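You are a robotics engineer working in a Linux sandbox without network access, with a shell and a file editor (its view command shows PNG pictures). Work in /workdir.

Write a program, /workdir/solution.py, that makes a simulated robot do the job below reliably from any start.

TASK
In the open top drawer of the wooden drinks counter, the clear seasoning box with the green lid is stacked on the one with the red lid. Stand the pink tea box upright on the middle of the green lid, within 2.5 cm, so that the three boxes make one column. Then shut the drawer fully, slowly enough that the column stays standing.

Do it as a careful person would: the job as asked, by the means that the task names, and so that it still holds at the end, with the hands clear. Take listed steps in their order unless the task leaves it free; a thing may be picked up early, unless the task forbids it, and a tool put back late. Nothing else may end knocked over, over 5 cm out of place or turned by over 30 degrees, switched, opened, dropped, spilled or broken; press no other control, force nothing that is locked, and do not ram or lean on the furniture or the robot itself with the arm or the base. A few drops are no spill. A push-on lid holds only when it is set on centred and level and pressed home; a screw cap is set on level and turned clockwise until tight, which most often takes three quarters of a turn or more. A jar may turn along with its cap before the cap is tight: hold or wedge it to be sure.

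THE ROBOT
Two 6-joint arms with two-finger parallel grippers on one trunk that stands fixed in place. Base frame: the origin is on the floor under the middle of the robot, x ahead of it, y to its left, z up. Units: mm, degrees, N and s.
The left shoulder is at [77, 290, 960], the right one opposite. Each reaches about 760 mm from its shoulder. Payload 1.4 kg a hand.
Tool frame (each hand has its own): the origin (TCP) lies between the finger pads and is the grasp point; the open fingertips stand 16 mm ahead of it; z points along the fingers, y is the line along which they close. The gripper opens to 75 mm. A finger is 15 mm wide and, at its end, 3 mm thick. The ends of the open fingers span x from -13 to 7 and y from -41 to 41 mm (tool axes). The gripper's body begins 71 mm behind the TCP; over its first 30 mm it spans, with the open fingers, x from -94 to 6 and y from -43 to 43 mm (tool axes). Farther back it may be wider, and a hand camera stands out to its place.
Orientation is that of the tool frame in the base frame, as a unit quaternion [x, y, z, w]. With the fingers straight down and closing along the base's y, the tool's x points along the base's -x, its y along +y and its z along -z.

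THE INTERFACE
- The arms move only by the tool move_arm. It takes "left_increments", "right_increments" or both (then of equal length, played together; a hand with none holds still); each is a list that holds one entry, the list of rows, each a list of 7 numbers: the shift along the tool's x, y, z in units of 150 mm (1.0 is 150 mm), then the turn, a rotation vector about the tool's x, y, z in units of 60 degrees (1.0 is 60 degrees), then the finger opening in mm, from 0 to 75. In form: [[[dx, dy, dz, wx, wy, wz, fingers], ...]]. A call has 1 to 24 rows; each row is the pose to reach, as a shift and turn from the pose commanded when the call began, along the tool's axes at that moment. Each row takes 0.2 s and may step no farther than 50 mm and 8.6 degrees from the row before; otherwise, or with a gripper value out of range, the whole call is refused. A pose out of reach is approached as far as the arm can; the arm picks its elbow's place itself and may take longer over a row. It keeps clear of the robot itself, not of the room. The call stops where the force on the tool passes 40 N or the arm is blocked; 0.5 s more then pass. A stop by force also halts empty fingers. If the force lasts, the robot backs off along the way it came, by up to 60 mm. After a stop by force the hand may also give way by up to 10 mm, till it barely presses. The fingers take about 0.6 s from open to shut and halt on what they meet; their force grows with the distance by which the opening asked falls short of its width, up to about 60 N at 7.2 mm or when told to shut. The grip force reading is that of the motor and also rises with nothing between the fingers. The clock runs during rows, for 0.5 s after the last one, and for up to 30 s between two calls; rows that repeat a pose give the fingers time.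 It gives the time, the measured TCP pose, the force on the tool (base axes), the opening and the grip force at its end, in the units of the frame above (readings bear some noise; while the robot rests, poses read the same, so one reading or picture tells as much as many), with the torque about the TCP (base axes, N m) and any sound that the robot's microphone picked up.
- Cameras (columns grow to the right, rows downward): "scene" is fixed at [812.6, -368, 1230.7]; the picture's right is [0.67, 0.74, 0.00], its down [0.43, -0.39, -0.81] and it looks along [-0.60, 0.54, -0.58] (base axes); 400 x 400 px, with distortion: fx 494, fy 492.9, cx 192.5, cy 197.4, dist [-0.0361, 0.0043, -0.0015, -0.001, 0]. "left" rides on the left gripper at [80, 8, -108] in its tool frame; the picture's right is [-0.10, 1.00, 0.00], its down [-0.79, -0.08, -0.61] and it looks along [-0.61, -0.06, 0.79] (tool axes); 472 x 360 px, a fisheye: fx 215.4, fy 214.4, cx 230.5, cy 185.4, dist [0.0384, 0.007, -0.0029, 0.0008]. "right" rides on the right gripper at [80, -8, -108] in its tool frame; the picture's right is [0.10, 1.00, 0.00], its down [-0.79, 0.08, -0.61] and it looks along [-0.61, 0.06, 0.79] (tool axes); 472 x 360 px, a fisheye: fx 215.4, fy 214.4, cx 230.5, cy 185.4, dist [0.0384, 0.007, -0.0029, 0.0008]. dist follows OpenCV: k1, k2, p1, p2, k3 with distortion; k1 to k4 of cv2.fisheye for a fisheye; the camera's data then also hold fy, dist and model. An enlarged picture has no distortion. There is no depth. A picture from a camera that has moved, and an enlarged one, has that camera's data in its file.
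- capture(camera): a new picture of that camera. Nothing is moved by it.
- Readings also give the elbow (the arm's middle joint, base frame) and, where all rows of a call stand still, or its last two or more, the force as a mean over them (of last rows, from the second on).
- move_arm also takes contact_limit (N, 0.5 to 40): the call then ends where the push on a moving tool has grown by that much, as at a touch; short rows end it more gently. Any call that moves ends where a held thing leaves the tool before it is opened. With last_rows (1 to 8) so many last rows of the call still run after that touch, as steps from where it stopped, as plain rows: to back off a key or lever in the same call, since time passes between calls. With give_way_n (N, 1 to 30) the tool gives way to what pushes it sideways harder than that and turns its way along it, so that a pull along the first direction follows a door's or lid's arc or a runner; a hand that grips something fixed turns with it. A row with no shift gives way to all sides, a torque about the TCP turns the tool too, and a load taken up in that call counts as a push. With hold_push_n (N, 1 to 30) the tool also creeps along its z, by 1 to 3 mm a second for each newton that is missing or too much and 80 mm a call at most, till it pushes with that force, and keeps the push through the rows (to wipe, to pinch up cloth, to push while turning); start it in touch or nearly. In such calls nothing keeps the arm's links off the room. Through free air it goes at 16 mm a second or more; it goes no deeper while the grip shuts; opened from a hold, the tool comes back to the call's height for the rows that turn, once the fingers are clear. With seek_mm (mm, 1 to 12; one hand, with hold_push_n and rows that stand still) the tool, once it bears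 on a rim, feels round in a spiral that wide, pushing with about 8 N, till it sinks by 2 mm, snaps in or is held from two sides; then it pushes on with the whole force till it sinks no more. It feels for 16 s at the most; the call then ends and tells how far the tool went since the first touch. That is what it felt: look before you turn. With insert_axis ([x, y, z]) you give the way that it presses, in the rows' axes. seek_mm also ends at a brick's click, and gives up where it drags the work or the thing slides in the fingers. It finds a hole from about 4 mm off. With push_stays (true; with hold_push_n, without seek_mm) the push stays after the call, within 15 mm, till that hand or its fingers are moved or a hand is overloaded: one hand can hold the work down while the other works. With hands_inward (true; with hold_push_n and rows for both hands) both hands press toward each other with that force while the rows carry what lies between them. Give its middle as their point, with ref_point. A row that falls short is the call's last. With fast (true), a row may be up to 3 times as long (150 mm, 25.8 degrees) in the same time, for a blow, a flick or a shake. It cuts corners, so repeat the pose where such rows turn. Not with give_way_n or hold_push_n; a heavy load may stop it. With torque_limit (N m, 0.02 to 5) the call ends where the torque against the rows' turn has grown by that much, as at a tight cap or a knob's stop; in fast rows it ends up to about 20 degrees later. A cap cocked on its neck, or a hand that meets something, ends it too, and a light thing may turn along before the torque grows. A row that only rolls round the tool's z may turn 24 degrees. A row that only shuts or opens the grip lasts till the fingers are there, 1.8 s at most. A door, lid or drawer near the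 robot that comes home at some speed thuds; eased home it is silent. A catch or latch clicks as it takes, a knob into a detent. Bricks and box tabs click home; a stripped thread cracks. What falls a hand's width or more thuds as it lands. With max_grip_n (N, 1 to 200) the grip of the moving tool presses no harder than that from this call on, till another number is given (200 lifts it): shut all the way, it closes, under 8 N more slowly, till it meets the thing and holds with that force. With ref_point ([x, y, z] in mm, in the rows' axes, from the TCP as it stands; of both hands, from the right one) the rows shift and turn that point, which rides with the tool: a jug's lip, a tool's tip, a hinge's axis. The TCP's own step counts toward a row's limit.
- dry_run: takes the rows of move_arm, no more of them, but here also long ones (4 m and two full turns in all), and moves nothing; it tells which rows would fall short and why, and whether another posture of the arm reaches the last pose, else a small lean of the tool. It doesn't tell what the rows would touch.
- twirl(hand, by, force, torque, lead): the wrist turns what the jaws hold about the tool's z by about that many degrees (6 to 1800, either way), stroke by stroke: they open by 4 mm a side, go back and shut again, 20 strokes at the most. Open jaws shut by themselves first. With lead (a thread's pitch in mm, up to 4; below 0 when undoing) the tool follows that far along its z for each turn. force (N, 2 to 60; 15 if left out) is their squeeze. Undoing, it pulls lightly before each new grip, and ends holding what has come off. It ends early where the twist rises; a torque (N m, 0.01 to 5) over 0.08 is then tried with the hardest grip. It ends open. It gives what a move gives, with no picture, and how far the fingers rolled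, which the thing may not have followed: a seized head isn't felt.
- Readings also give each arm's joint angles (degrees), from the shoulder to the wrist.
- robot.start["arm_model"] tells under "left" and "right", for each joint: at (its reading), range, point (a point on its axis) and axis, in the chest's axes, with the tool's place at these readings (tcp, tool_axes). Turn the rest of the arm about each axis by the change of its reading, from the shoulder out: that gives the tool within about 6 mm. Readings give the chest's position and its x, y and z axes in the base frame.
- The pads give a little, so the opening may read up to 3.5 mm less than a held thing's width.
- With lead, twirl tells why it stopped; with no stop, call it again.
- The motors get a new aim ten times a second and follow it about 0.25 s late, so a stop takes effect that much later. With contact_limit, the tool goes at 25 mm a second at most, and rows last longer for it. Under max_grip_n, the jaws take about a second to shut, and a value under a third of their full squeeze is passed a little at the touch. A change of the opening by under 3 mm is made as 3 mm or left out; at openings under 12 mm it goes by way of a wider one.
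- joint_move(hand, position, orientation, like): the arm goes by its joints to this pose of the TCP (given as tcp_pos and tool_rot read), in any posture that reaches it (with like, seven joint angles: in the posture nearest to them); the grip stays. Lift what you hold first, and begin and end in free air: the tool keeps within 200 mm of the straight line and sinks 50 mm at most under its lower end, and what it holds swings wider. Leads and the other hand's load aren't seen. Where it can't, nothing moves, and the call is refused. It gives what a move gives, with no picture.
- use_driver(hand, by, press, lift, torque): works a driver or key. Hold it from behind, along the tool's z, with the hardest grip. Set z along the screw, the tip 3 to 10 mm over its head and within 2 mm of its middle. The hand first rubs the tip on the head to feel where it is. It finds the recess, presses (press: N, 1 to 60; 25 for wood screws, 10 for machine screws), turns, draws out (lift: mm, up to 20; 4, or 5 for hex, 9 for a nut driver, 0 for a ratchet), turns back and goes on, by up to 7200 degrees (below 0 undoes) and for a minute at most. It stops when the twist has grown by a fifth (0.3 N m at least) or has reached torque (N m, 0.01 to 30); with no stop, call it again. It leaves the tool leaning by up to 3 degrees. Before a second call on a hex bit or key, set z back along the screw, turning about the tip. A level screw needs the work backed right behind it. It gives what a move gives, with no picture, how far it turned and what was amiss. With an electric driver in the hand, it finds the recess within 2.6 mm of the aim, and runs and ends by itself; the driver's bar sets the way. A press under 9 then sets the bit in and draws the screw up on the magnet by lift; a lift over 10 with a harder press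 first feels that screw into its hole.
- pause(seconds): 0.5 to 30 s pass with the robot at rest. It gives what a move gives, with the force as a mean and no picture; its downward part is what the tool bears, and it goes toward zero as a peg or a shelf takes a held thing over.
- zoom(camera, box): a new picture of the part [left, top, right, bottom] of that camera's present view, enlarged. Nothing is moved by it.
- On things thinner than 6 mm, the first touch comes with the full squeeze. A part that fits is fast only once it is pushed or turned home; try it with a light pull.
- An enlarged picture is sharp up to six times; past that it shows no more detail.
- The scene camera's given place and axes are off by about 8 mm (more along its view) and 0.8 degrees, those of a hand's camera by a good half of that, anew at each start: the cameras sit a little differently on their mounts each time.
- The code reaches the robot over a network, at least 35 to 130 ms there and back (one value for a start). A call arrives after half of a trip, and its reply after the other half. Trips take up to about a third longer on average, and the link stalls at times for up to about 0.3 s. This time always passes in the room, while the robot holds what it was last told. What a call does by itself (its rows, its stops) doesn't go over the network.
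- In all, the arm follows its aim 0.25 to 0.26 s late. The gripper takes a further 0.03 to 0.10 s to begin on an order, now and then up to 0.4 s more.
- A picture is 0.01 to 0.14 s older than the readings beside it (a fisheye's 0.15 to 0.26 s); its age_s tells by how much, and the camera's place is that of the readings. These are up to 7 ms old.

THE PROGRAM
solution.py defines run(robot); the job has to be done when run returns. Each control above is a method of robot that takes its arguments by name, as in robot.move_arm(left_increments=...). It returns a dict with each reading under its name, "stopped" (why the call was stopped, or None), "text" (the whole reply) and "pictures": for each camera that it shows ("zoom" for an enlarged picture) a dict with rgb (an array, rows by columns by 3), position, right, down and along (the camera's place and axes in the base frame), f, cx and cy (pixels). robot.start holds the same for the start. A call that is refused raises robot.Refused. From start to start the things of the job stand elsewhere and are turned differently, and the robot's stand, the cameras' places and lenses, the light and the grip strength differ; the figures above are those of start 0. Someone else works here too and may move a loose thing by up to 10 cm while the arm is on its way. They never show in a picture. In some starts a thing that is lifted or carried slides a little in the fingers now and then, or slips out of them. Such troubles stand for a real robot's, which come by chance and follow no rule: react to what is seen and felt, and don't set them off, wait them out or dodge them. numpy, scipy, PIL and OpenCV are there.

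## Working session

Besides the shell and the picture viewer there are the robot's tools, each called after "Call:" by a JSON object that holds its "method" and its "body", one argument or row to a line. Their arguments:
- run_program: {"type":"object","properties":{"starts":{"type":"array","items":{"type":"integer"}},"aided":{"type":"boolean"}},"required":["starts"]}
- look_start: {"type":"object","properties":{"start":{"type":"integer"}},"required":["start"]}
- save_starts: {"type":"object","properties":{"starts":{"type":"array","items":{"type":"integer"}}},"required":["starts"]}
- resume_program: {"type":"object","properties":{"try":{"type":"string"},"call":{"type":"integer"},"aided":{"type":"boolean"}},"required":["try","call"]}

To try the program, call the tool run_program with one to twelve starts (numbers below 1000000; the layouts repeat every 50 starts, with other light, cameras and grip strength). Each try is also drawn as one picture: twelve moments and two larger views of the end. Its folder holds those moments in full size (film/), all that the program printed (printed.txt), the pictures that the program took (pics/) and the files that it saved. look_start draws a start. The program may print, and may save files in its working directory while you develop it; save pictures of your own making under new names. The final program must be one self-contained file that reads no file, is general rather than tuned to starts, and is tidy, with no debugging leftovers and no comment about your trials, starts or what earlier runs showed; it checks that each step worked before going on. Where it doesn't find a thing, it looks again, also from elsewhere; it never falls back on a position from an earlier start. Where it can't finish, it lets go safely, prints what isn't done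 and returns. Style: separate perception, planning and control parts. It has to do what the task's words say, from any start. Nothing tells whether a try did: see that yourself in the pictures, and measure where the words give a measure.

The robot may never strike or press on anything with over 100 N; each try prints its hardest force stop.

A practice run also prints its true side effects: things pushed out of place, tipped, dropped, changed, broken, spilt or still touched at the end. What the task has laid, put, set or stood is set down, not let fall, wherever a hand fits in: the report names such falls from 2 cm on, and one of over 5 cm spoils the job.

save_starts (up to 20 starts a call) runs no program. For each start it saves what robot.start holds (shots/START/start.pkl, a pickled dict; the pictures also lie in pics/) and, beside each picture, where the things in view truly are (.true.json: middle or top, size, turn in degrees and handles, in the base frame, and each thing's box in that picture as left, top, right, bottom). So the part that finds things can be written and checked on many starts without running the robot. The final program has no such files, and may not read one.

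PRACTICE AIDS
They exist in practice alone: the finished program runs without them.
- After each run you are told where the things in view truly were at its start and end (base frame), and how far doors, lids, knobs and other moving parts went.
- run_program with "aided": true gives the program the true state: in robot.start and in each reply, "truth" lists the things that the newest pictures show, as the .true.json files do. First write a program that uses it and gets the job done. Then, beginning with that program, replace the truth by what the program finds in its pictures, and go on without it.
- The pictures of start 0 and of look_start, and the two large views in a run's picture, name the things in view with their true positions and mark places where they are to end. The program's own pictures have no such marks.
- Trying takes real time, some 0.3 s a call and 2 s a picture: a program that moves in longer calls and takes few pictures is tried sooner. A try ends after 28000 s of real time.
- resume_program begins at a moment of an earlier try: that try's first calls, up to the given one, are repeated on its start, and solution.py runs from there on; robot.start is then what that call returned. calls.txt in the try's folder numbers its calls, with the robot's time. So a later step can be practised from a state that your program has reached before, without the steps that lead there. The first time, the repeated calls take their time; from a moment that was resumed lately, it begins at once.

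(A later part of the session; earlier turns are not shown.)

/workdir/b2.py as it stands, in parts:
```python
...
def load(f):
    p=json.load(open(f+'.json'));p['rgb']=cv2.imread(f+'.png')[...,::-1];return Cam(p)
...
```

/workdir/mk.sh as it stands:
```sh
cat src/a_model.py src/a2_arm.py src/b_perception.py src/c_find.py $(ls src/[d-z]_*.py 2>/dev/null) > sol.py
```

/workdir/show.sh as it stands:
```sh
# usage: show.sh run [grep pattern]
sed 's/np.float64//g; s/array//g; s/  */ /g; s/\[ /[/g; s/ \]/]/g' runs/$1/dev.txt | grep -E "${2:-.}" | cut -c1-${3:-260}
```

Call:
{"method": "run_program", "body": {
  "starts": [51,53,55,59,63,65,69,72,73,76],
  "aided": true
}}

```text
start 51: the program ran to its end; ended at 260 s after 120 calls; force stops 0; side effects: none; picture: runs/030_start51/film.png
truly, at the start (base frame, mm): lotus tea box middle [442.0, 125.0, 611.0], turned -135.0 degrees; lid of the sugar box middle [526.0, 3.0, 714.0], turned to -0.0 degrees (shut 0.0, open 110.0); top drawer of the drinks counter middle [514.0, 97.0, 647.0], slid to 300.0 (shut 0.0, open 391.0); bowl of soybeans middle [460.0, 431.0, 868.0], turned 135.0 degrees; juice jug middle [326.0, 524.0, 898.0], turned -135.0 degrees; sugar box middle [523.0, 0.0, 678.0], turned 135.0 degrees; lid of the salt box middle [526.0, 3.0, 642.0], turned to -0.0 degrees (shut 0.0, open 110.0); dessert bowl middle [670.0, 387.0, 866.0], turned 135.0 degrees; salt box middle [523.0, 0.0, 606.0], turned 135.0 degrees; dessert spoon middle [572.0, 234.0, 575.0], turned 135.0 degrees
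truly, at the end (base frame, mm): lotus tea box middle [742.0, 207.0, 755.0], turned -147.0 degrees; lid of the sugar box middle [744.0, 209.0, 714.0], turned to -0.0 degrees (shut 0.0, open 110.0); top drawer of the drinks counter middle [726.0, 309.0, 647.0], slid to -0.0 (shut 0.0, open 391.0); juice jug middle [326.0, 524.0, 898.0], turned -135.0 degrees; bowl of soybeans middle [460.0, 431.0, 868.0], turned 135.0 degrees
truly, parts that move: lid of the sugar box turns from 0 (shut) to 110 (open) degrees: -0 at the start, -0 to -0 on the way, -0 at the end; top drawer of the drinks counter slides from 0 (shut) to 391 (open) mm: 300 at the start, -0 to 300 on the way, -0 at the end; lid of the salt box turns from 0 (shut) to 110 (open) degrees: -0 at the start, -0 to -0 on the way, -0 at the end; motor switch of the cane press turns from -12 (shut) to 12 (open) degrees: -12 at the start, -12 to -12 on the way, -12 at the end; second drawer of the drinks counter slides from 0 (shut) to 391 (open) mm: 0 at the start, 0 to 0 on the way, 0 at the end; second door of the drinks counter turns from 0 (shut) to 110 (open) degrees: 0 at the start, 0 to 0 on the way, 0 at the end
Trying again: stopped in row 11 (right hand): the held thing left the tool; the commanded pose is now the meas
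Trying again: the tea box has been moved.

start 53: the program ran to its end; ended at 306 s after 161 calls; force stops 0; side effects: none; picture: runs/030_start53/film.png
truly, at the start (base frame, mm): lotus tea box middle [356.0, 38.0, 611.0], turned -135.0 degrees; lid of the sugar box middle [526.0, -68.0, 714.0], turned to -0.0 degrees (shut 0.0, open 110.0); top drawer of the drinks counter middle [514.0, 26.0, 647.0], slid to 300.0 (shut 0.0, open 391.0); bowl of soybeans middle [460.0, 361.0, 868.0], turned 135.0 degrees; sugar box middle [523.0, -71.0, 678.0], turned 135.0 degrees; juice jug middle [326.0, 454.0, 898.0], turned -135.0 degrees; lid of the salt box middle [526.0, -68.0, 642.0], turned to -0.0 degrees (shut 0.0, open 110.0); salt box middle [523.0, -71.0, 606.0], turned 135.0 degrees
truly, at the end (base frame, mm): lotus tea box middle [740.0, 143.0, 755.0], turned -135.0 degrees; lid of the sugar box middle [739.0, 145.0, 714.0], turned to -0.0 degrees (shut 0.0, open 110.0); top drawer of the drinks counter middle [726.0, 238.0, 647.0], slid to -0.0 (shut 0.0, open 391.0); juice jug middle [326.0, 454.0, 898.0], turned -135.0 degrees; bowl of soybeans middle [460.0, 361.0, 868.0], turned 135.0 degrees
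truly, parts that move: lid of the sugar box turns from 0 (shut) to 110 (open) degrees: -0 at the start, -0 to -0 on the way, -0 at the end; top drawer of the drinks counter slides from 0 (shut) to 391 (open) mm: 300 at the start, -0 to 300 on the way, -0 at the end; lid of the salt box turns from 0 (shut) to 110 (open) degrees: -0 at the start, -0 to -0 on the way, -0 at the end; second door of the drinks counter turns from 0 (shut) to 110 (open) degrees: 0 at the start, 0 to 0 on the way, 0 at the end; front roller of the cane press turns from 0 (shut) to 360 (open) degrees: -0 at the start, -0 to -0 on the way, -0 at the end; motor switch of the cane press turns from -12 (shut) to 12 (open) degrees: -12 at the start, -12 to -12 on the way, -12 at the end

start 55: the program ran to its end; ended at 184 s after 76 calls; force stops 0; side effects: none; picture: runs/030_start55/film.png
truly, at the start (base frame, mm): lotus tea box middle [408.0, -4.0, 611.0], turned -135.0 degrees; lid of the sugar box middle [526.0, -68.0, 714.0], turned to -0.0 degrees (shut 0.0, open 110.0); top drawer of the drinks counter middle [514.0, 26.0, 647.0], slid to 300.0 (shut 0.0, open 391.0); sugar box middle [523.0, -71.0, 678.0], turned 135.0 degrees; bowl of soybeans middle [460.0, 361.0, 868.0], turned 135.0 degrees; lid of the salt box middle [526.0, -68.0, 642.0], turned to -0.0 degrees (shut 0.0, open 110.0); dessert bowl middle [610.0, 256.0, 866.0], turned 135.0 degrees; salt box middle [523.0, -71.0, 606.0], turned 135.0 degrees; juice jug middle [326.0, 454.0, 898.0], turned -135.0 degrees; dessert bowl middle [705.0, 161.0, 866.0], turned 135.0 degrees
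truly, at the end (base frame, mm): lotus tea box middle [740.0, 142.0, 755.0], turned -134.0 degrees; lid of the sugar box middle [739.0, 145.0, 714.0], turned to -0.0 degrees (shut 0.0, open 110.0); top drawer of the drinks counter middle [726.0, 238.0, 647.0], slid to -0.0 (shut 0.0, open 391.0); juice jug middle [326.0, 454.0, 898.0], turned -135.0 degrees; bowl of soybeans middle [460.0, 361.0, 868.0], turned 135.0 degrees; dessert bowl middle [610.0, 256.0, 866.0], turned 135.0 degrees
truly, parts that move: lid of the sugar box turns from 0 (shut) to 110 (open) degrees: -0 at the start, -0 to -0 on the way, -0 at the end; top drawer of the drinks counter slides from 0 (shut) to 391 (open) mm: 300 at the start, -0 to 300 on the way, -0 at the end; lid of the salt box turns from 0 (shut) to 110 (open) degrees: -0 at the start, -0 to -0 on the way, -0 at the end; motor switch of the cane press turns from -12 (shut) to 12 (open) degrees: -12 at the start, -12 to -12 on the way, -12 at the end; front roller of the cane press turns from 0 (shut) to 360 (open) degrees: -0 at the start, -0 to -0 on the way, -0 at the end
Trying again: the tea box has been moved.

start 59: the program ran to its end; ended at 228 s after 117 calls; force stops 0; side effects: none; picture: runs/030_start59/film.png
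truly, at the start (base frame, mm): lotus tea box middle [442.0, 141.0, 611.0], turned -135.0 degrees; lid of the sugar box middle [526.0, -68.0, 714.0], turned to -0.0 degrees (shut 0.0, open 110.0); top drawer of the drinks counter middle [514.0, 26.0, 647.0], slid to 300.0 (shut 0.0, open 391.0); bowl of soybeans middle [460.0, 361.0, 868.0], turned 135.0 degrees; sugar box middle [523.0, -71.0, 678.0], turned 135.0 degrees; lid of the salt box middle [526.0, -68.0, 642.0], turned to -0.0 degrees (shut 0.0, open 110.0); juice jug middle [326.0, 454.0, 898.0], turned -135.0 degrees; salt box middle [523.0, -71.0, 606.0], turned 135.0 degrees; takeaway cup middle [792.0, 14.0, 890.0], turned 135.0 degrees
truly, at the end (base frame, mm): lotus tea box middle [740.0, 143.0, 755.0], turned -135.0 degrees; lid of the sugar box middle [739.0, 145.0, 714.0], turned to -0.0 degrees (shut 0.0, open 110.0); top drawer of the drinks counter middle [726.0, 238.0, 647.0], slid to -0.0 (shut 0.0, open 391.0); juice jug middle [326.0, 454.0, 898.0], turned -135.0 degrees; bowl of soybeans middle [460.0, 361.0, 868.0], turned 135.0 degrees
truly, parts that move: lid of the sugar box turns from 0 (shut) to 110 (open) degrees: -0 at the start, -0 to -0 on the way, -0 at the end; top drawer of the drinks counter slides from 0 (shut) to 391 (open) mm: 300 at the start, -0 to 300.1 on the way, -0 at the end; lid of the salt box turns from 0 (shut) to 110 (open) degrees: -0 at the start, -0 to -0 on the way, -0 at the end; second door of the drinks counter turns from 0 (shut) to 110 (open) degrees: 0 at the start, 0 to 0 on the way, 0 at the end; motor switch of the cane press turns from -12 (shut) to 12 (open) degrees: -12 at the start, -12 to -12 on the way, -12 at the end; second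 drawer of the drinks counter slides from 0 (shut) to 391 (open) mm: 0 at the start, 0 to 0 on the way, 0 at the end; front roller of the cane press turns from 0 (shut) to 360 (open) degrees: -0 at the start, -0 to -0 on the way, -0 at the end

start 63: the program ran to its end; ended at 179 s after 80 calls; force stops 0; side effects: none; picture: runs/030_start63/film.png
truly, at the start (base frame, mm): lotus tea box middle [467.0, 153.0, 611.0], turned -135.0 degrees; lid of the sugar box middle [526.0, 3.0, 714.0], turned to -0.0 degrees (shut 0.0, open 110.0); top drawer of the drinks counter middle [514.0, 97.0, 647.0], slid to 300.0 (shut 0.0, open 391.0); bowl of soybeans middle [460.0, 431.0, 868.0], turned 135.0 degrees; juice jug middle [326.0, 524.0, 898.0], turned -135.0 degrees; dessert bowl middle [654.0, 371.0, 866.0], turned 135.0 degrees; sugar box middle [523.0, 0.0, 678.0], turned 135.0 degrees; lid of the salt box middle [526.0, 3.0, 642.0], turned to -0.0 degrees (shut 0.0, open 110.0); dessert spoon middle [572.0, 234.0, 575.0], turned 135.0 degrees; dessert bowl middle [750.0, 276.0, 866.0], turned 135.0 degrees; salt box middle [523.0, 0.0, 606.0], turned 135.0 degrees
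truly, at the end (base frame, mm): lotus tea box middle [736.0, 212.0, 755.0], turned -158.0 degrees; lid of the sugar box middle [739.0, 215.0, 714.0], turned to -0.0 degrees (shut 0.0, open 110.0); top drawer of the drinks counter middle [726.0, 309.0, 647.0], slid to -0.0 (shut 0.0, open 391.0); juice jug middle [326.0, 524.0, 898.0], turned -135.0 degrees; bowl of soybeans middle [460.0, 431.0, 868.0], turned 135.0 degrees
truly, parts that move: lid of the sugar box turns from 0 (shut) to 110 (open) degrees: -0 at the start, -0 to -0 on the way, -0 at the end; top drawer of the drinks counter slides from 0 (shut) to 391 (open) mm: 300 at the start, -0 to 300 on the way, -0 at the end; lid of the salt box turns from 0 (shut) to 110 (open) degrees: -0 at the start, -0 to -0 on the way, -0 at the end; motor switch of the cane press turns from -12 (shut) to 12 (open) degrees: -12 at the start, -12 to -12 on the way, -12 at the end; second drawer of the drinks counter slides from 0 (shut) to 391 (open) mm: 0 at the start, 0 to 0 on the way, 0 at the end; second door of the drinks counter turns from 0 (shut) to 110 (open) degrees: 0 at the start, 0 to 0 on the way, 0 at the end

start 65: the program ran to its end; ended at 152 s after 67 calls; force stops 0; side effects: none; picture: runs/030_start65/film.png
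truly, at the start (base frame, mm): lotus tea box middle [439.0, 192.0, 611.0], turned -135.0 degrees; lid of the sugar box middle [491.0, 39.0, 714.0], turned to -0.0 degrees (shut 0.0, open 110.0); top drawer of the drinks counter middle [479.0, 132.0, 647.0], slid to 300.0 (shut 0.0, open 391.0); bowl of soybeans middle [424.0, 467.0, 868.0], turned 135.0 degrees; juice jug middle [291.0, 560.0, 898.0], turned -135.0 degrees; dessert bowl middle [670.0, 457.0, 866.0], turned 135.0 degrees; sugar box middle [488.0, 35.0, 678.0], turned 135.0 degrees; dessert spoon middle [537.0, 269.0, 575.0], turned 135.0 degrees; lid of the salt box middle [491.0, 39.0, 642.0], turned to -0.0 degrees (shut 0.0, open 110.0); dessert spoon middle [570.0, 307.0, 575.0], turned 135.0 degrees; dessert bowl middle [765.0, 362.0, 866.0], turned 135.0 degrees; dessert spoon middle [607.0, 340.0, 575.0], turned 135.0 degrees; salt box middle [488.0, 35.0, 606.0], turned 135.0 degrees; dessert spoon middle [591.0, 151.0, 575.0], turned 135.0 degrees; takeaway cup middle [757.0, 120.0, 890.0], turned 135.0 degrees; crank of the soy milk mill middle [688.0, 630.0, 995.0], turned to 0.0 degrees (shut 0.0, open 360.0)
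truly, at the end (base frame, mm): lotus tea box middle [702.0, 248.0, 755.0], turned -134.0 degrees; lid of the sugar box middle [704.0, 251.0, 714.0], turned to -0.0 degrees (shut 0.0, open 110.0); top drawer of the drinks counter middle [691.0, 344.0, 647.0], slid to -0.0 (shut 0.0, open 391.0); bowl of soybeans middle [424.0, 467.0, 868.0], turned 135.0 degrees; juice jug middle [291.0, 560.0, 898.0], turned -135.0 degrees
truly, parts that move: lid of the sugar box turns from 0 (shut) to 110 (open) degrees: -0 at the start, -0 to -0 on the way, -0 at the end; top drawer of the drinks counter slides from 0 (shut) to 391 (open) mm: 300 at the start, -0 to 300 on the way, -0 at the end; lid of the salt box turns from 0 (shut) to 110 (open) degrees: -0 at the start, -0 to -0 on the way, -0 at the end; crank of the soy milk mill turns from 0 (shut) to 360 (open) degrees: 0 at the start, 0 to 0 on the way, 0 at the end; second drawer of the drinks counter slides from 0 (shut) to 391 (open) mm: 0 at the start, 0 to 0 on the way, 0 at the end; second door of the drinks counter turns from 0 (shut) to 110 (open) degrees: 0 at the start, 0 to 0 on the way, 0 at the end; motor switch of the cane press turns from -12 (shut) to 12 (open) degrees: -12 at the start, -12 to -12 on the way, -12 at the end

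start 69: the program ran to its end; ended at 224 s after 113 calls; force stops 0; side effects: none; picture: runs/030_start69/film.png
truly, at the start (base frame, mm): lotus tea box middle [486.0, 95.0, 611.0], turned -135.0 degrees; lid of the sugar box middle [526.0, -68.0, 714.0], turned to -0.0 degrees (shut 0.0, open 110.0); top drawer of the drinks counter middle [514.0, 26.0, 647.0], slid to 300.0 (shut 0.0, open 391.0); dessert bowl middle [545.0, 192.0, 866.0], turned 135.0 degrees; bowl of soybeans middle [460.0, 361.0, 868.0], turned 135.0 degrees; sugar box middle [523.0, -71.0, 678.0], turned 135.0 degrees; lid of the salt box middle [526.0, -68.0, 642.0], turned to -0.0 degrees (shut 0.0, open 110.0); dessert bowl middle [641.0, 96.0, 866.0], turned 135.0 degrees; juice jug middle [326.0, 454.0, 898.0], turned -135.0 degrees; salt box middle [523.0, -71.0, 606.0], turned 135.0 degrees
truly, at the end (base frame, mm): lotus tea box middle [740.0, 143.0, 755.0], turned -134.0 degrees; lid of the sugar box middle [739.0, 145.0, 714.0], turned to -0.0 degrees (shut 0.0, open 110.0); top drawer of the drinks counter middle [726.0, 238.0, 647.0], slid to -0.0 (shut 0.0, open 391.0); juice jug middle [326.0, 454.0, 898.0], turned -135.0 degrees; bowl of soybeans middle [460.0, 361.0, 868.0], turned 135.0 degrees; dessert bowl middle [545.0, 192.0, 866.0], turned 135.0 degrees
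truly, parts that move: lid of the sugar box turns from 0 (shut) to 110 (open) degrees: -0 at the start, -0 to -0 on the way, -0 at the end; top drawer of the drinks counter slides from 0 (shut) to 391 (open) mm: 300 at the start, -0 to 300.1 on the way, -0 at the end; lid of the salt box turns from 0 (shut) to 110 (open) degrees: -0 at the start, -0 to -0 on the way, -0 at the end; motor switch of the cane press turns from -12 (shut) to 12 (open) degrees: -12 at the start, -12 to -12 on the way, -12 at the end; front roller of the cane press turns from 0 (shut) to 360 (open) degrees: -0 at the start, -0 to -0 on the way, -0 at the end
Trying again: the tea box has been moved.

start 72: the program ran to its end; ended at 190 s after 82 calls; force stops 0; side effects: none; picture: runs/030_start72/film.png
truly, at the start (base frame, mm): lotus tea box middle [465.0, 54.0, 611.0], turned -135.0 degrees; lid of the sugar box middle [491.0, -32.0, 714.0], turned to -0.0 degrees (shut 0.0, open 110.0); top drawer of the drinks counter middle [479.0, 62.0, 647.0], slid to 300.0 (shut 0.0, open 391.0); bowl of soybeans middle [424.0, 396.0, 868.0], turned 135.0 degrees; dessert bowl middle [614.0, 332.0, 866.0], turned 135.0 degrees; juice jug middle [291.0, 489.0, 898.0], turned -135.0 degrees; sugar box middle [488.0, -35.0, 678.0], turned 135.0 degrees; dessert bowl middle [710.0, 236.0, 866.0], turned 135.0 degrees; lid of the salt box middle [491.0, -32.0, 642.0], turned to -0.0 degrees (shut 0.0, open 110.0); dessert spoon middle [537.0, 199.0, 575.0], turned 135.0 degrees; dessert spoon middle [570.0, 236.0, 575.0], turned 135.0 degrees; salt box middle [488.0, -35.0, 606.0], turned 135.0 degrees; dessert spoon middle [591.0, 81.0, 575.0], turned 135.0 degrees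; takeaway cup middle [757.0, 49.0, 890.0], turned 135.0 degrees; dessert spoon middle [607.0, 269.0, 575.0], turned 135.0 degrees
truly, at the end (base frame, mm): lotus tea box middle [702.0, 177.0, 755.0], turned -134.0 degrees; lid of the sugar box middle [704.0, 180.0, 714.0], turned to -0.0 degrees (shut 0.0, open 110.0); top drawer of the drinks counter middle [691.0, 274.0, 647.0], slid to -0.0 (shut 0.0, open 391.0); juice jug middle [291.0, 489.0, 898.0], turned -135.0 degrees; bowl of soybeans middle [424.0, 396.0, 868.0], turned 135.0 degrees; motor switch of the cane press middle [225.0, 610.0, 1090.0], turned to -12.0 degrees (shut -12.0, open 12.0); dessert bowl middle [614.0, 332.0, 866.0], turned 135.0 degrees
truly, parts that move: lid of the sugar box turns from 0 (shut) to 110 (open) degrees: -0 at the start, -0 to -0 on the way, -0 at the end; top drawer of the drinks counter slides from 0 (shut) to 391 (open) mm: 300 at the start, -0 to 300 on the way, -0 at the end; lid of the salt box turns from 0 (shut) to 110 (open) degrees: -0 at the start, -0 to -0 on the way, -0 at the end; motor switch of the cane press turns from -12 (shut) to 12 (open) degrees: -12 at the start, -12 to -12 on the way, -12 at the end
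Trying again: the tea box has been moved.

start 73: the program ran to its end; ended at 270 s after 142 calls; force stops 0; side effects: none; picture: runs/030_start73/film.png
truly, at the start (base frame, mm): lotus tea box middle [441.0, -24.0, 611.0], turned -135.0 degrees; lid of the sugar box middle [526.0, -68.0, 714.0], turned to -0.0 degrees (shut 0.0, open 110.0); top drawer of the drinks counter middle [514.0, 26.0, 647.0], slid to 300.0 (shut 0.0, open 391.0); dessert bowl middle [550.0, 256.0, 866.0], turned 135.0 degrees; bowl of soybeans middle [460.0, 361.0, 868.0], turned 135.0 degrees; dessert bowl middle [646.0, 161.0, 866.0], turned 135.0 degrees; sugar box middle [523.0, -71.0, 678.0], turned 135.0 degrees; juice jug middle [326.0, 454.0, 898.0], turned -135.0 degrees; lid of the salt box middle [526.0, -68.0, 642.0], turned to -0.0 degrees (shut 0.0, open 110.0); salt box middle [523.0, -71.0, 606.0], turned 135.0 degrees; dessert spoon middle [572.0, 163.0, 575.0], turned 135.0 degrees; dessert spoon middle [605.0, 201.0, 575.0], turned 135.0 degrees; dessert spoon middle [627.0, 45.0, 575.0], turned 135.0 degrees; takeaway cup middle [792.0, 14.0, 890.0], turned 135.0 degrees
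truly, at the end (base frame, mm): lotus tea box middle [740.0, 144.0, 755.0], turned -135.0 degrees; lid of the sugar box middle [739.0, 145.0, 714.0], turned to -0.0 degrees (shut 0.0, open 110.0); top drawer of the drinks counter middle [726.0, 238.0, 647.0], slid to -0.0 (shut 0.0, open 391.0); juice jug middle [326.0, 454.0, 898.0], turned -135.0 degrees; bowl of soybeans middle [460.0, 361.0, 868.0], turned 135.0 degrees; dessert bowl middle [550.0, 256.0, 866.0], turned 135.0 degrees
truly, parts that move: lid of the sugar box turns from 0 (shut) to 110 (open) degrees: -0 at the start, -0 to -0 on the way, -0 at the end; top drawer of the drinks counter slides from 0 (shut) to 391 (open) mm: 300 at the start, -0 to 300 on the way, -0 at the end; lid of the salt box turns from 0 (shut) to 110 (open) degrees: -0 at the start, -0 to -0 on the way, -0 at the end; second drawer of the drinks counter slides from 0 (shut) to 391 (open) mm: 0 at the start, 0 to 0 on the way, 0 at the end; motor switch of the cane press turns from -12 (shut) to 12 (open) degrees: -12 at the start, -12 to -12 on the way, -12 at the end; front roller of the cane press turns from 0 (shut) to 360 (open) degrees: -0 at the start, -0 to -0 on the way, -0 at the end

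start 76: the program ran to its end; ended at 221 s after 117 calls; force stops 0; side effects: none; picture: runs/030_start76/film.png
truly, at the start (base frame, mm): lotus tea box middle [470.0, 39.0, 611.0], turned -135.0 degrees; lid of the sugar box middle [562.0, -32.0, 714.0], turned to -0.0 degrees (shut 0.0, open 110.0); top drawer of the drinks counter middle [550.0, 62.0, 647.0], slid to 300.0 (shut 0.0, open 391.0); bowl of soybeans middle [495.0, 396.0, 868.0], turned 135.0 degrees; juice jug middle [362.0, 489.0, 898.0], turned -135.0 degrees; sugar box middle [559.0, -35.0, 678.0], turned 135.0 degrees; lid of the salt box middle [562.0, -32.0, 642.0], turned to -0.0 degrees (shut 0.0, open 110.0); dessert bowl middle [716.0, 362.0, 866.0], turned 135.0 degrees; dessert spoon middle [607.0, 199.0, 575.0], turned 135.0 degrees; salt box middle [559.0, -35.0, 606.0], turned 135.0 degrees; dessert spoon middle [641.0, 236.0, 575.0], turned 135.0 degrees
truly, at the end (base frame, mm): lotus tea box middle [779.0, 183.0, 755.0], turned -134.0 degrees; lid of the sugar box middle [774.0, 180.0, 714.0], turned to -0.0 degrees (shut 0.0, open 110.0); top drawer of the drinks counter middle [762.0, 274.0, 647.0], slid to -0.0 (shut 0.0, open 391.0); juice jug middle [362.0, 489.0, 898.0], turned -135.0 degrees; bowl of soybeans middle [495.0, 396.0, 868.0], turned 135.0 degrees
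truly, parts that move: lid of the sugar box turns from 0 (shut) to 110 (open) degrees: -0 at the start, -0 to -0 on the way, -0 at the end; top drawer of the drinks counter slides from 0 (shut) to 391 (open) mm: 300 at the start, -0 to 300 on the way, -0 at the end; lid of the salt box turns from 0 (shut) to 110 (open) degrees: -0 at the start, -0 to -0 on the way, -0 at the end; motor switch of the cane press turns from -12 (shut) to 12 (open) degrees: -12 at the start, -12 to -12 on the way, -12 at the end; second door of the drinks counter turns from 0 (shut) to 110 (open) degrees: 0 at the start, 0 to 0 on the way, 0 at the end; second drawer of the drinks counter slides from 0 (shut) to 391 (open) mm: 0 at the start, 0 to 0 on the way, 0 at the end
```

```bash
cd /workdir; sh show.sh 030_start51 "LOOK|PLAN|Trying|stopped" 330 | head -60
```

```text
PLAN right m-0.4 z [5. 0. -8.7] x [-8.7 0. -5.] p [16. 0. 11.5] shift None 0.9s
LOOK #5 ok d30 err [8.2 -2.7 -1.5 -1.4 -0.8 -0.2] at [99.6 11.6 885.6] lid [132.7 -75.7 -0.] op301 tea [159.2 71.2 -0.1] 574.0 TRUE (([158.6, 71.4, 611.]), 0, 0) pa1.00/423 le0.99/325 ri0.93/325 wo0.60/293 li1.00/223 te0.94/239 
PLAN right m-0.2 z [5. 0. -8.7] x [-8.7 0. -5.] p [24. 0. 11.5] shift None 1.0s
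LOOK #7 ok d10 err [10.6 -4.5 -3.5 -1.4 -0.9 -0.8] at [181.7 59.1 735.9] lid [132.9 -75.4 -0.1] op301 tea [158.4 70.1 -0.3] 574.0 TRUE (([158.6, 71.4, 611.]), 0, 0) wo1.00/130 li1.00/197 te1.00/314 
LOOK #9 ok d4 err [13.6 -3.7 -2.8 -1.3 -0.7 -1.9] at [185.2 69. 704.7] lid [133.1 -75.4 -0.2] op301 tea [157.5 70.2 -1.2] 574.0 TRUE (([158.6, 71.4, 611.]), 0, 0) wo1.00/119 li0.97/152 te0.96/359 
LOOK #11 ok d4 err [9.6 -7.3 -1.9 -1.2 -0.3 -1.5] at [176.6 69.6 683.4] lid [133.1 -75.4 -0.2] op301 tea [157.9 70.4 -1.4] 574.0 TRUE (([158.6, 71.4, 611.]), 0, 0) wo0.80/61 li0.91/144 te0.80/424 
LOOK #16 FAIL d7 err [9.6 -7.3 -1.9 -1.2 -0.3 -1.5] at [177.3 68.7 651.8] lid [133.1 -75.4 -0.2] op301 tea None 574.0 TRUE (([153.6, 70.7, 639.]), 0, 0) wo1.00/23 li0.76/54 ('HELD', ([26. , -0. , -1.2]), 'box', ([154. , 69.3, 640.]), ([0.1, 0.2, -1.8]))
 #17 t49.0 right rows 11 d [-49.4 2. -131.] at [444.0, 129.8, 803.9] F [-6.9, -7.9, -0.3] gap 44.2 0.0 stopped in row 11 (right hand): the held thing left the tool; the commanded pose is now the measured one ['stopped in row 11 (right hand): the held thing left the tool; the commanded pose is now the measured one']
Trying again: stopped in row 11 (right hand): the held thing left the tool; the commanded pose is now the measured one.
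LOOK #21 ok d17 err [6.6 -1. -2.3 -1.6 -0.7 0.1] at [99.5 25.8 880.7] lid [131.1 -81.8 -5.] op301 tea [239.1 13.3 -43.1] 574.0 TRUE (([237.8, 14.8, 614.]), -43, 3) pa1.00/439 le0.99/312 ri0.92/298 wo0.62/286 li1.00/223 te0.93/223 
PLAN left m-1.3 z [4.1 3.1 -8.6] x [1. 9.2 3.8] p [-52.8 32.1 41.1] shift [-10.6 10.6 0.] 5.4s
LOOK #24 ok d30 err [10.2 4.7 -0.3 -1.6 1.1 1.4] at [136.7 14.8 884.9] lid [132.6 -81.8 -5.1] op304 tea [241. 12.7 -43.6] 574.0 TRUE (([237.8, 14.8, 614.]), -43, 3) pa0.85/396 le0.97/383 ri0.97/363 wo0.60/284 li1.00/223 te0.96/220 
PLAN left m-1.3 z [4.1 3.1 -8.6] x [1. 9.2 3.8] p [-52.8 32.1 41.1] shift [-10.6 10.6 0.] 4.5s
LOOK #26 ok d13 err [7.3 1.9 -2.6 -1.8 0.9 1.4] at [169.7 36.6 811.] lid [132.5 -81.8 -5.] op306 tea [239.3 11.8 -43.3] 574.0 TRUE (([237.8, 14.8, 614.]), -43, 3) pa1.00/185 le0.98/226 ri0.97/98 wo0.38/161 li0.72/113 te0.96/267 
LOOK #28 ok d14 err [8.1 2.3 -7.2 -1.6 1.4 1.7] at [215.4 68.1 708.8] lid [132.5 -81.8 -5.] op305 tea [239.4 11.9 -43.4] 574.0 TRUE (([237.8, 14.8, 614.]), -43, 3) ri0.51/137 wo0.50/70 te0.66/317 
LOOK #30 FAIL d6 err [8.1 2.3 -7.2 -1.6 1.4 1.7] at [226.3 71.7 690.9] lid [132.5 -81.8 -5.] op305 tea [239.4 11.9 -43.4] 574.0 TRUE (([237.8, 14.8, 614.]), -43, 3) 
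LOOK #32 ok d7 err [6.6 1. -9.3 -1.6 1.6 1.3] at [225.6 70.7 666.6] lid [133.2 -81.8 -4.9] op305 tea [221.2 -11.8 -42.4] 574.0 (130.0, 75.0, 65.0) TRUE (([237.8, 14.8, 614.]), -43, 3) li0.79/18 te0.71/263 
Trying again: the tea box has been moved.
LOOK #35 ok d18 err [8.1 2.6 -1.2 -1.6 1.2 1.1] at [129.2 19.3 891.8] lid [132.3 -81.8 -5.3] op303 tea [241.7 12.6 -44.4] 574.0 TRUE (([237.8, 14.8, 614.]), -43, 3) pa0.93/436 le0.97/382 ri0.98/346 wo0.62/284 li1.00/216 te0.95/216 
PLAN left m-1.3 z [4.1 3.1 -8.6] x [1. 9.2 3.8] p [-52.8 32.1 41.1] shift [-10.6 10.6 0.] 5.0s
LOOK #38 ok d18 err [7.6 5.7 -9.1 -1.8 0.6 1.] at [199.6 59.1 745.] lid [132.3 -81.8 -5.3] op304 tea [241.4 12.6 -44.2] 574.0 TRUE (([237.8, 14.8, 614.]), -43, 3) wo0.60/216 te0.86/269 
LOOK #40 ok d10 err [8.1 2.8 -10.1 -2.2 0.5 0.9] at [223.8 73. 697.] lid [132.3 -81.8 -5.3] op304 tea [241.5 12.6 -44.2] 574.0 TRUE (([237.8, 14.8, 614.]), -43, 3) ri0.42/175 te0.64/341 
LOOK #42 ok d4 err [7.6 2.9 -9.3 -2.5 0.4 1.1] at [228. 72.6 691.3] lid [132.3 -81.8 -5.3] op304 tea [241.5 12.6 -44.3] 574.0 TRUE (([237.8, 14.8, 614.]), -43, 3) te0.66/351 
LOOK #44 ok d4 err [7.5 2.8 -9.8 -2.3 0.2 0.8] at [229.4 73.7 667.8] lid [132.3 -81.8 -5.2] op304 tea [241.3 12.7 -44.6] 574.0 TRUE (([237.8, 14.8, 614.]), -43, 3) li1.00/18 te0.68/362 
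LOOK #55 ok d18 err [7.3 2.2 -1.4 -1.5 1.1 1.1] at [111.6 18.7 892.1] lid [131.3 -81.8 -5.1] op302 tea [229.8 26.3 -42.] 574.0 TRUE (([227.2, 28.3, 614.]), -42, 4) pa0.96/712 le0.98/342 ri0.98/321 wo0.62/270 li1.00/211 te0.95/215 
PLAN left m-1.0 z [4.5 0. -8.9] x [-8.9 0. -4.5] p [-24. 0. 11.5] shift None 0.9s
LOOK #57 ok d8 err [6.6 1.4 -2.5 -2.2 1.2 0.6] at [171.6 31.4 777.4] lid [131.4 -81.8 -5.] op303 tea [229.3 26.3 -42.] 574.0 TRUE (([227.2, 28.3, 614.]), -42, 4) le1.00/197 ri0.89/222 wo1.00/90 li1.00/275 te0.82/315 
LOOK #59 ok d5 err [7.7 -0.1 0.1 -2.4 1. 0.3] at [189.4 35.9 742.1] lid [131.6 -81.5 -5.] op303 tea [228.6 25.7 -41.7] 574.0 TRUE (([227.2, 28.3, 614.]), -42, 4) le1.00/37 ri0.50/180 wo1.00/73 li1.00/271 te0.96/362 
LOOK #61 ok d5 err [7.6 1.1 -2. -2.4 1.7 0.1] at [210.1 43.5 705.6] lid [131.7 -81.5 -5.] op303 tea [228.2 25.4 -41.8] 574.0 TRUE (([227.2, 28.3, 614.]), -42, 4) wo1.00/31 li1.00/222 te0.91/421 
LOOK #63 ok d3 err [8.4 1.8 -2.7 -2.5 2. 0.2] at [213.9 41.3 703.5] lid [131.7 -81.4 -5.] op302 tea [228.3 25.2 -41.9] 574.0 TRUE (([227.2, 28.3, 614.]), -42, 4) wo1.00/31 li1.00/220 te0.90/434 
LOOK #65 ok d4 err [8.6 2.1 -1.6 -2.2 2.2 0.2] at [212.4 43.9 681.3] lid [131.7 -81.4 -5.] op302 tea [228.2 25.1 -41.7] 574.0 TRUE (([227.2, 28.3, 614.]), -42, 4) li1.00/189 te0.90/455 
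LOOK #70 ok d7 err [8.5 2.7 0.6 -1. 2.8 0.2] at [213.1 44.2 657.3] lid [131.7 -81.4 -5.] op302 tea None 574.0 TRUE (([226.5, 29. , 643.]), -43, 10) li1.00/147 ('HELD', ([-16.5, 0.4, 24.2]), 'box', ([232.7, 27.9, 642.8]), ([4.5, 9.3, -41.5]))
LOOK #72 ok d10 err [6.1 5.5 -4.9 -2.1 1.5 0.8] at [107.5 56.7 781.9] lid [131.9 -81.4 -4.9] op302 tea None 574.0 TRUE (([130.3, 51.6, 771.]), -12, 7) pa1.00/260 le1.00/291 ri0.56/239 wo1.00/245 li1.00/210 ('HELD', ([-15.5, 0.2, 25.5]), 'box', ([133.9, 51.5, 768.9]), ([0.1, 6. , -11.7]))
LOOK #74 ok d8 err [6.8 5.4 -6.6 -1.9 1.5 0.6] at [100.7 -73.8 793.1] lid [131.9 -81.4 -4.9] op302 tea None 574.0 TRUE (([124.6, -78.5, 785.]), -12, 2) pa1.00/261 le1.00/84 ri1.00/222 wo1.00/146 li1.00/3 ('HELD', ([-15.9, -0.1, 26.2]), 'box', ([128.8, -79.9, 782.5]), ([0.3, 1.2, -12.1]))
LOOK #82 ok d14 err [8.8 3.5 -1.1 -1.6 1.2 1.3] at [130.9 17.1 884.7] lid [133.2 -83.1 -6.7] op303 tea [132.2 -84.9 -12.1] 714.5 TRUE (([128.9, -82.7, 755.]), -12, 0) pa0.95/406 le0.97/379 ri0.97/361 wo0.62/287 li0.79/69 te0.87/313 
PLAN plan_push ('right', [(([8.7, 0. , -5.]), ([-13.9, -45. , 753.])), (([9.5, -2.5, -1.7]), ([287.9, -40.9, 747.8]))])
```

View /workdir/runs/030_start51/film.png

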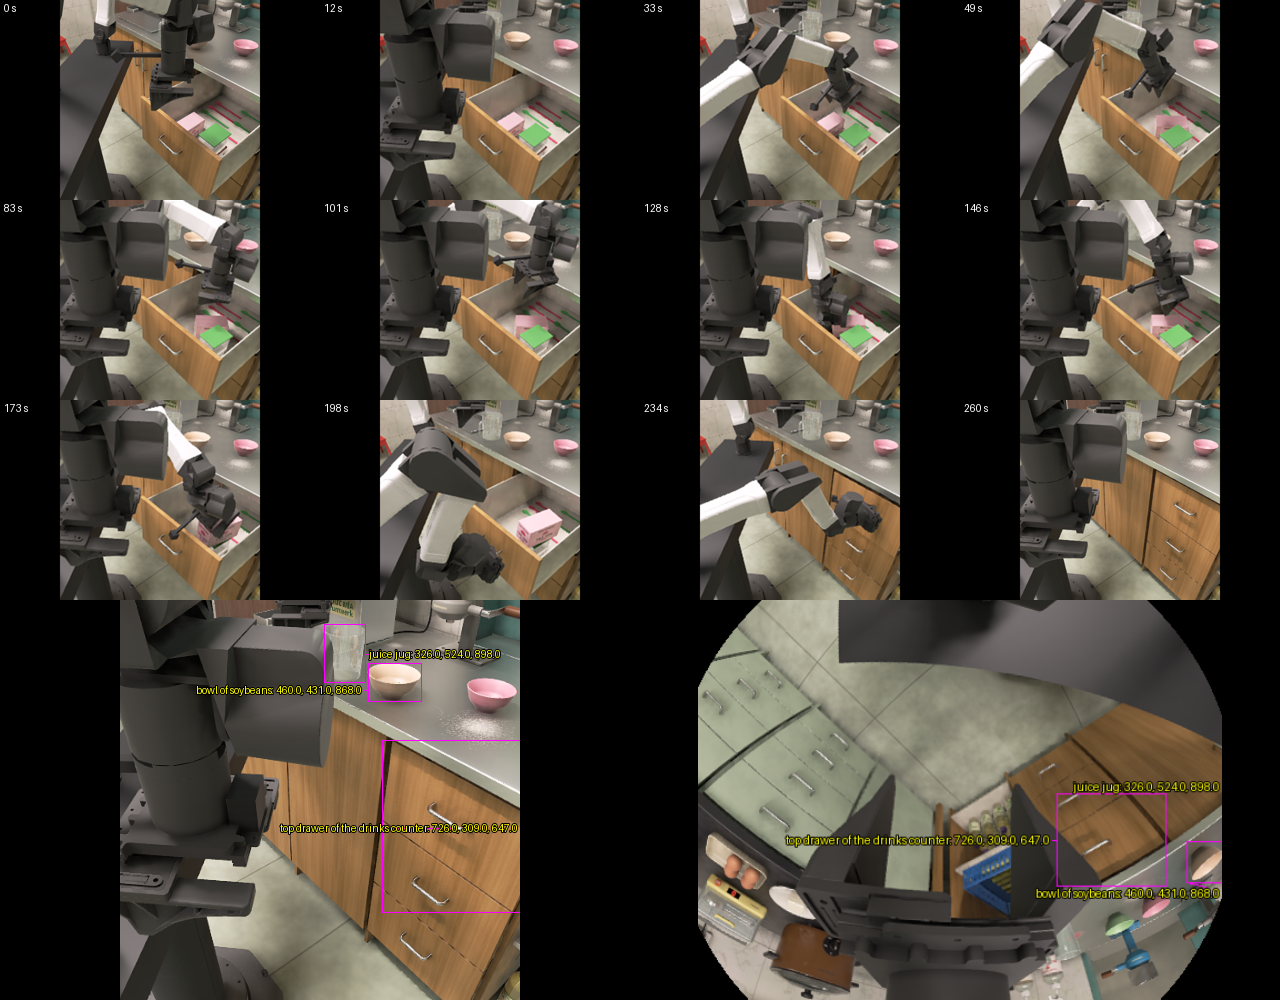

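```bash
cd /workdir; sh show.sh 030_start51 | sed -n 14,32p | cut -c1-230; python - <<'E'
import pickle,numpy as np
np.set_printoptions(suppress=True,precision=1,linewidth=200)
import sol
L=pickle.load(open('runs/030_start51/log.pkl','rb'))
n=0
for k,kw,r in L:
    if k in('look','start'): continue
    n+=1
    if n==17:
        print(np.array(kw['right_increments'][0])*[150,150,150,60,60,60,1]); print(r['text'][:900])
    if n in(16,17,18):
        t=r.get('truth')
        if t:
            for x in (t['things'] if isinstance(t,dict) else t):
                if x['name'] in('lotus tea box','sugar box'): print(n,k,x['name'],x['centre'],x['yaw'],x.get('tilt'))
E
ls runs/030_start51/pics | head -30
```

```text
 #12 t37.8 right rows 3 d [0.5 -0.1 11.7] at [455.8, 145.3, 672.2] F [-5.1, -6.1, 3.5] gap 75.1 0.1 
 #13 t40.0 right rows 7 d [21.9 -0.5 42.] at [457.1, 145.6, 624.2] F [1.8, 1.1, 0.0] gap 75.1 0.1 
 #14 t42.9 right rows 6 d [0. 0. 0.] at [457.1, 146.0, 624.1] F [-0.6, -0.9, 1.0] gap 63.9 13.2 {'max_grip_n': 16.0} 
 #15 t44.5 right rows 5 d [-38.5 0.6 -43.4] at [454.5, 142.5, 653.8] F [-4.3, -5.7, -1.3] gap 63.9 13.1 
LOOK #16 FAIL d7 err [9.6 -7.3 -1.9 -1.2 -0.3 -1.5] at [177.3 68.7 651.8] lid [133.1 -75.4 -0.2] op301 tea None 574.0 TRUE (([153.6, 70.7, 639.]), 0, 0) wo1.00/23 li0.76/54 ('HELD', ([26. , -0. , -1.2]), 'box', ([154. , 69.3, 640.
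 #17 t49.0 right rows 11 d [-49.4 2. -131.] at [444.0, 129.8, 803.9] F [-6.9, -7.9, -0.3] gap 44.2 0.0 stopped in row 11 (right hand): the held thing left the tool; the commanded pose is now the measured one ['stopped in row 11 (r
Trying again: stopped in row 11 (right hand): the held thing left the tool; the commanded pose is now the measured one.
 #19 t53.3 right rows 6 d [0. 0. 0.] at [444.3, 129.7, 804.0] F [0.9, 0.1, 0.1] gap 74.8 0.0 {'max_grip_n': 16.0} 
 #20 t55.5 right rows 7 d [12.7 -46. -106.7] at [431.4, 50.6, 883.2] F [-0.4, 0.1, -0.9] gap 74.8 0.1 
LOOK #21 ok d17 err [6.6 -1. -2.3 -1.6 -0.7 0.1] at [99.5 25.8 880.7] lid [131.1 -81.8 -5.] op301 tea [239.1 13.3 -43.1] 574.0 TRUE (([237.8, 14.8, 614.]), -43, 3) pa1.00/439 le0.99/312 ri0.92/298 wo0.62/286 li1.00/223 te0.93/223 
PLAN left m-1.3 z [4.1 3.1 -8.6] x [1. 9.2 3.8] p [-52.8 32.1 41.1] shift [-10.6 10.6 0.] 5.4s
 #22 t66.3 right rows 24 d [348.7 -103.3 -228.4] at [228.0, -306.9, 1003.2] F [1.8, 1.2, 0.0] gap 74.8 0.1 
 #23 t70.5 left rows 16 d [-226.9 -248.2 119.6] at [462.0, 64.6, 885.5] F [-6.9, 2.8, -1.3] gap 75.1 0.0 
LOOK #24 ok d30 err [10.2 4.7 -0.3 -1.6 1.1 1.4] at [136.7 14.8 884.9] lid [132.6 -81.8 -5.1] op304 tea [241. 12.7 -43.6] 574.0 TRUE (([237.8, 14.8, 614.]), -43, 3) pa0.85/396 le0.97/383 ri0.97/363 wo0.60/284 li1.00/223 te0.96/220
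PLAN left m-1.3 z [4.1 3.1 -8.6] x [1. 9.2 3.8] p [-52.8 32.1 41.1] shift [-10.6 10.6 0.] 4.5s
 #25 t83.3 left rows 17 d [-35.8 22.9 74.3] at [473.5, 105.5, 813.9] F [4.3, -2.2, 0.1] gap 75.1 0.0 
LOOK #26 ok d13 err [7.3 1.9 -2.6 -1.8 0.9 1.4] at [169.7 36.6 811.] lid [132.5 -81.8 -5.] op306 tea [239.3 11.8 -43.3] 574.0 TRUE (([237.8, 14.8, 614.]), -43, 3) pa1.00/185 le0.98/226 ri0.97/98 wo0.38/161 li0.72/113 te0.96/267 
 #27 t88.6 left rows 19 d [-4. 25.8 97.6] at [483.5, 158.6, 715.9] F [3.9, -2.2, -3.4] gap 75.1 0.0 
LOOK #28 ok d14 err [8.1 2.3 -7.2 -1.6 1.4 1.7] at [215.4 68.1 708.8] lid [132.5 -81.8 -5.] op305 tea [239.4 11.9 -43.4] 574.0 TRUE (([237.8, 14.8, 614.]), -43, 3) ri0.51/137 wo0.50/70 te0.66/317 
16 capture lotus tea box [439.0, 121.0, 639.0] -135.0 0
16 capture sugar box [523.0, 0.0, 678.0] 135.0 0
[[   3.8   -1.2    2.2    0.4    0.2    0.     0. ]
 [  -8.6   -0.8  -10.7    0.3   -0.    -0.1    0. ]
 [ -19.7   -0.4  -23.2    0.2   -0.1   -0.3    0. ]
 [ -21.9   -0.4  -35.7    0.2    0.6   -0.5    0. ]
 [ -34.6    0.2  -50.1    0.1    0.1   -0.6    0. ]
 [ -37.     0.3  -63.9    0.     0.6   -0.8    0. ]
 [ -43.2    0.7  -78.8   -0.     0.6   -1.     0. ]
 [ -46.3    1.3  -96.    -0.1    0.2   -1.1    0. ]
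 [ -48.1    1.5 -113.1   -0.2    0.5   -1.3    0. ]
 [ -49.4    2.  -131.    -0.3    0.4   -1.4    0. ]
 [ -49.4    2.  -131.    -0.3    0.4   -1.4    0. ]]
t: 49.0
left_tcp_pos: [234.0, 311.7, 1001.7]
left_tool_rot: [-0.002, 1.0, 0.001, 0.002]
left_wrist_force: [0.2, 0.3, 0.2]
left_ft_torque: [0.04, 0.0, -0.01]
left_finger_gap: 75.1
left_grasp_force: 0.0
left_joint angles: [-3.0, -11.7, 0.0, 110.1, 81.4, 90.1, -2.8]
left_elbow: [25.8, 297.9, 1218.0]
right_tcp_pos: [444.0, 129.8, 803.9]
right_tool_rot: [-0.37, 0.889, 0.11, 0.246]
right_wrist_force: [-6.9, -7.9, -0.3]
right_ft_torque: [0.05, -0.09, -0.08]
right_finger_gap: 44.2
right_grasp_force: 0.0
right_joint angles: [48.3, 58.7, 0.0, 60.0, 30.0, 90.9, 2.9]
right_elbow: [223.1, -116.8, 1097.1]
right joints allow a turn about the tool's z of: [110.0, -120.0]
chest position: [-0.1, 0.0, 960.0]
chest axes: [[1.0, 0.0, 0.0], [0.0, 1.0, 0.0], [0.0, 0.0, 1.0]]
stopped in row 11 (right hand): the held thing left the tool; the commanded pose is now the measured one
17 move_arm lotus tea box [538.0, 141.0, 614.0] -178.0 3
17 move_arm sugar box [526.0, -5.0, 678.0] 130.0 0
18 pause lotus tea box [538.0, 141.0, 614.0] -178.0 3
18 pause sugar box [526.0, -5.0, 678.0] 130.0 0
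000_left.json
000_left.png
000_right.json
000_right.png
000_scene.json
000_scene.png
005_scene.json
005_scene.png
008_right.json
008_right.png
011_right.json
011_right.png
013_right.json
013_right.png
015_right.json
015_right.png
021_right.json
021_right.png
028_right.json
028_right.png
032_left.json
032_left.png
035_left.json
035_left.png
038_left.json
038_left.png
040_left.json
040_left.png
042_left.json
042_left.png
```

```bash
cd /workdir; ls -d runs/*/ | wc -l; ls runs/*/log.pkl | wc -l; cat > g2.py <<'E'
import pickle,glob,numpy as np
np.set_printoptions(suppress=True,precision=0,linewidth=200)
import sol
def tr(r,name='lotus tea box'):
    t=r.get('truth')
    if t:
        for x in (t['things'] if isinstance(t,dict) else t):
            if x['name']==name: return x
tot=0
for f in sorted(glob.glob('runs/*/log.pkl')):
    try:L=[l for l in pickle.load(open(f,'rb')) if l[0] not in('look',)]
    except Exception as e: continue
    tg=None;gripped=False
    for i,(k,kw,r) in enumerate(L):
        if k=='move_arm':
            for h in('left','right'):
                if h+'_increments' in kw and 55<r[h+'_finger_gap']<70 and kw[h+'_increments'][0][-1][6]==0 and kw.get('max_grip_n'): tg=r['t'];p0=np.array(r[h+'_tcp_pos']);gripped=True
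                if h+'_increments' in kw and r.get('stopped') and 'left the tool' in r['stopped']:
                    x=next((tr(l[2]) for l in L[i+1:] if tr(l[2])),None)
                    print(f[5:-8],'dt %.1f'%(r['t']-tg),'moved',np.array(r[h+'_tcp_pos'])-p0,'->',x and (x['centre'],x['yaw'],x.get('tilt')))
    tot+=gripped
print(tot,'runs with a grasp')
E
python g2.py
```

```text
97
92Traceback (most recent call last):
  File "/workdir/g2.py", line 14, in <module>
    for i,(k,kw,r) in enumerate(L):
          ^^^^^^^^
ValueError: not enough values to unpack (expected 3, got 2)
```

```bash
cd /workdir; sed -i "s/if l\[0\] not in('look',)\]/if len(l)==3 and l[0] not in('look',)]/" g2.py; python g2.py
```

```text
010_start22 dt 6.0 moved [  4.   2. 148.] -> None
014_start13 dt 7.8 moved [-40. -46. 183.] -> ([471.0, 136.0, 611.0], -118.0, 0)
014_start17 dt 7.2 moved [-18. -18. 116.] -> ([593.0, 28.0, 611.0], 163.0, 0)
015_start1 dt 6.0 moved [ -4.  -7. 145.] -> ([460.0, 143.0, 611.0], -134.0, 0)
015_start1 dt 6.5 moved [ -6. -11. 158.] -> ([450.0, 148.0, 611.0], -135.0, 0)
015_start15 dt 4.8 moved [-27. -27. 132.] -> ([422.0, 186.0, 611.0], -137.0, 0)
017_start20 dt 5.9 moved [-0. -4. 98.] -> ([473.0, 184.0, 611.0], -135.0, 0)
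019_start11 dt 5.5 moved [ -6.  -8. 152.] -> ([536.0, 82.0, 611.0], -152.0, 0)
021_start29 dt 6.4 moved [-39. -41. 169.] -> ([437.0, 74.0, 611.0], -135.0, 0)
026_start15 dt 5.9 moved [-36. -34. 135.] -> ([411.0, 174.0, 611.0], -130.0, 0)
026_start30 dt 4.3 moved [-16. -15. 120.] -> ([416.0, 166.0, 611.0], -132.0, 0)
030_start51 dt 6.1 moved [-13. -16. 180.] -> ([538.0, 141.0, 614.0], -178.0, 3)
78 runs with a grasp
```

```bash
cd /workdir; sh mk.sh; cp sol.py solution.py; cp sol.py final_v2.py; awk 'length>120' solution.py; python -c "import solution"; grep -n "print(\|open(\|truth\|pickle" solution.py; wc -l solution.py
```

```text
1591:                print(f"Trying again: {setback}.")
1665:                print(f"Trying again: {setback}.")
1685:        print(f"Not done: {', '.join(steps)} ({trouble}).")
1689:        print(f"The hand could not be drawn back all the way: {trouble}.")
1689 solution.py
```

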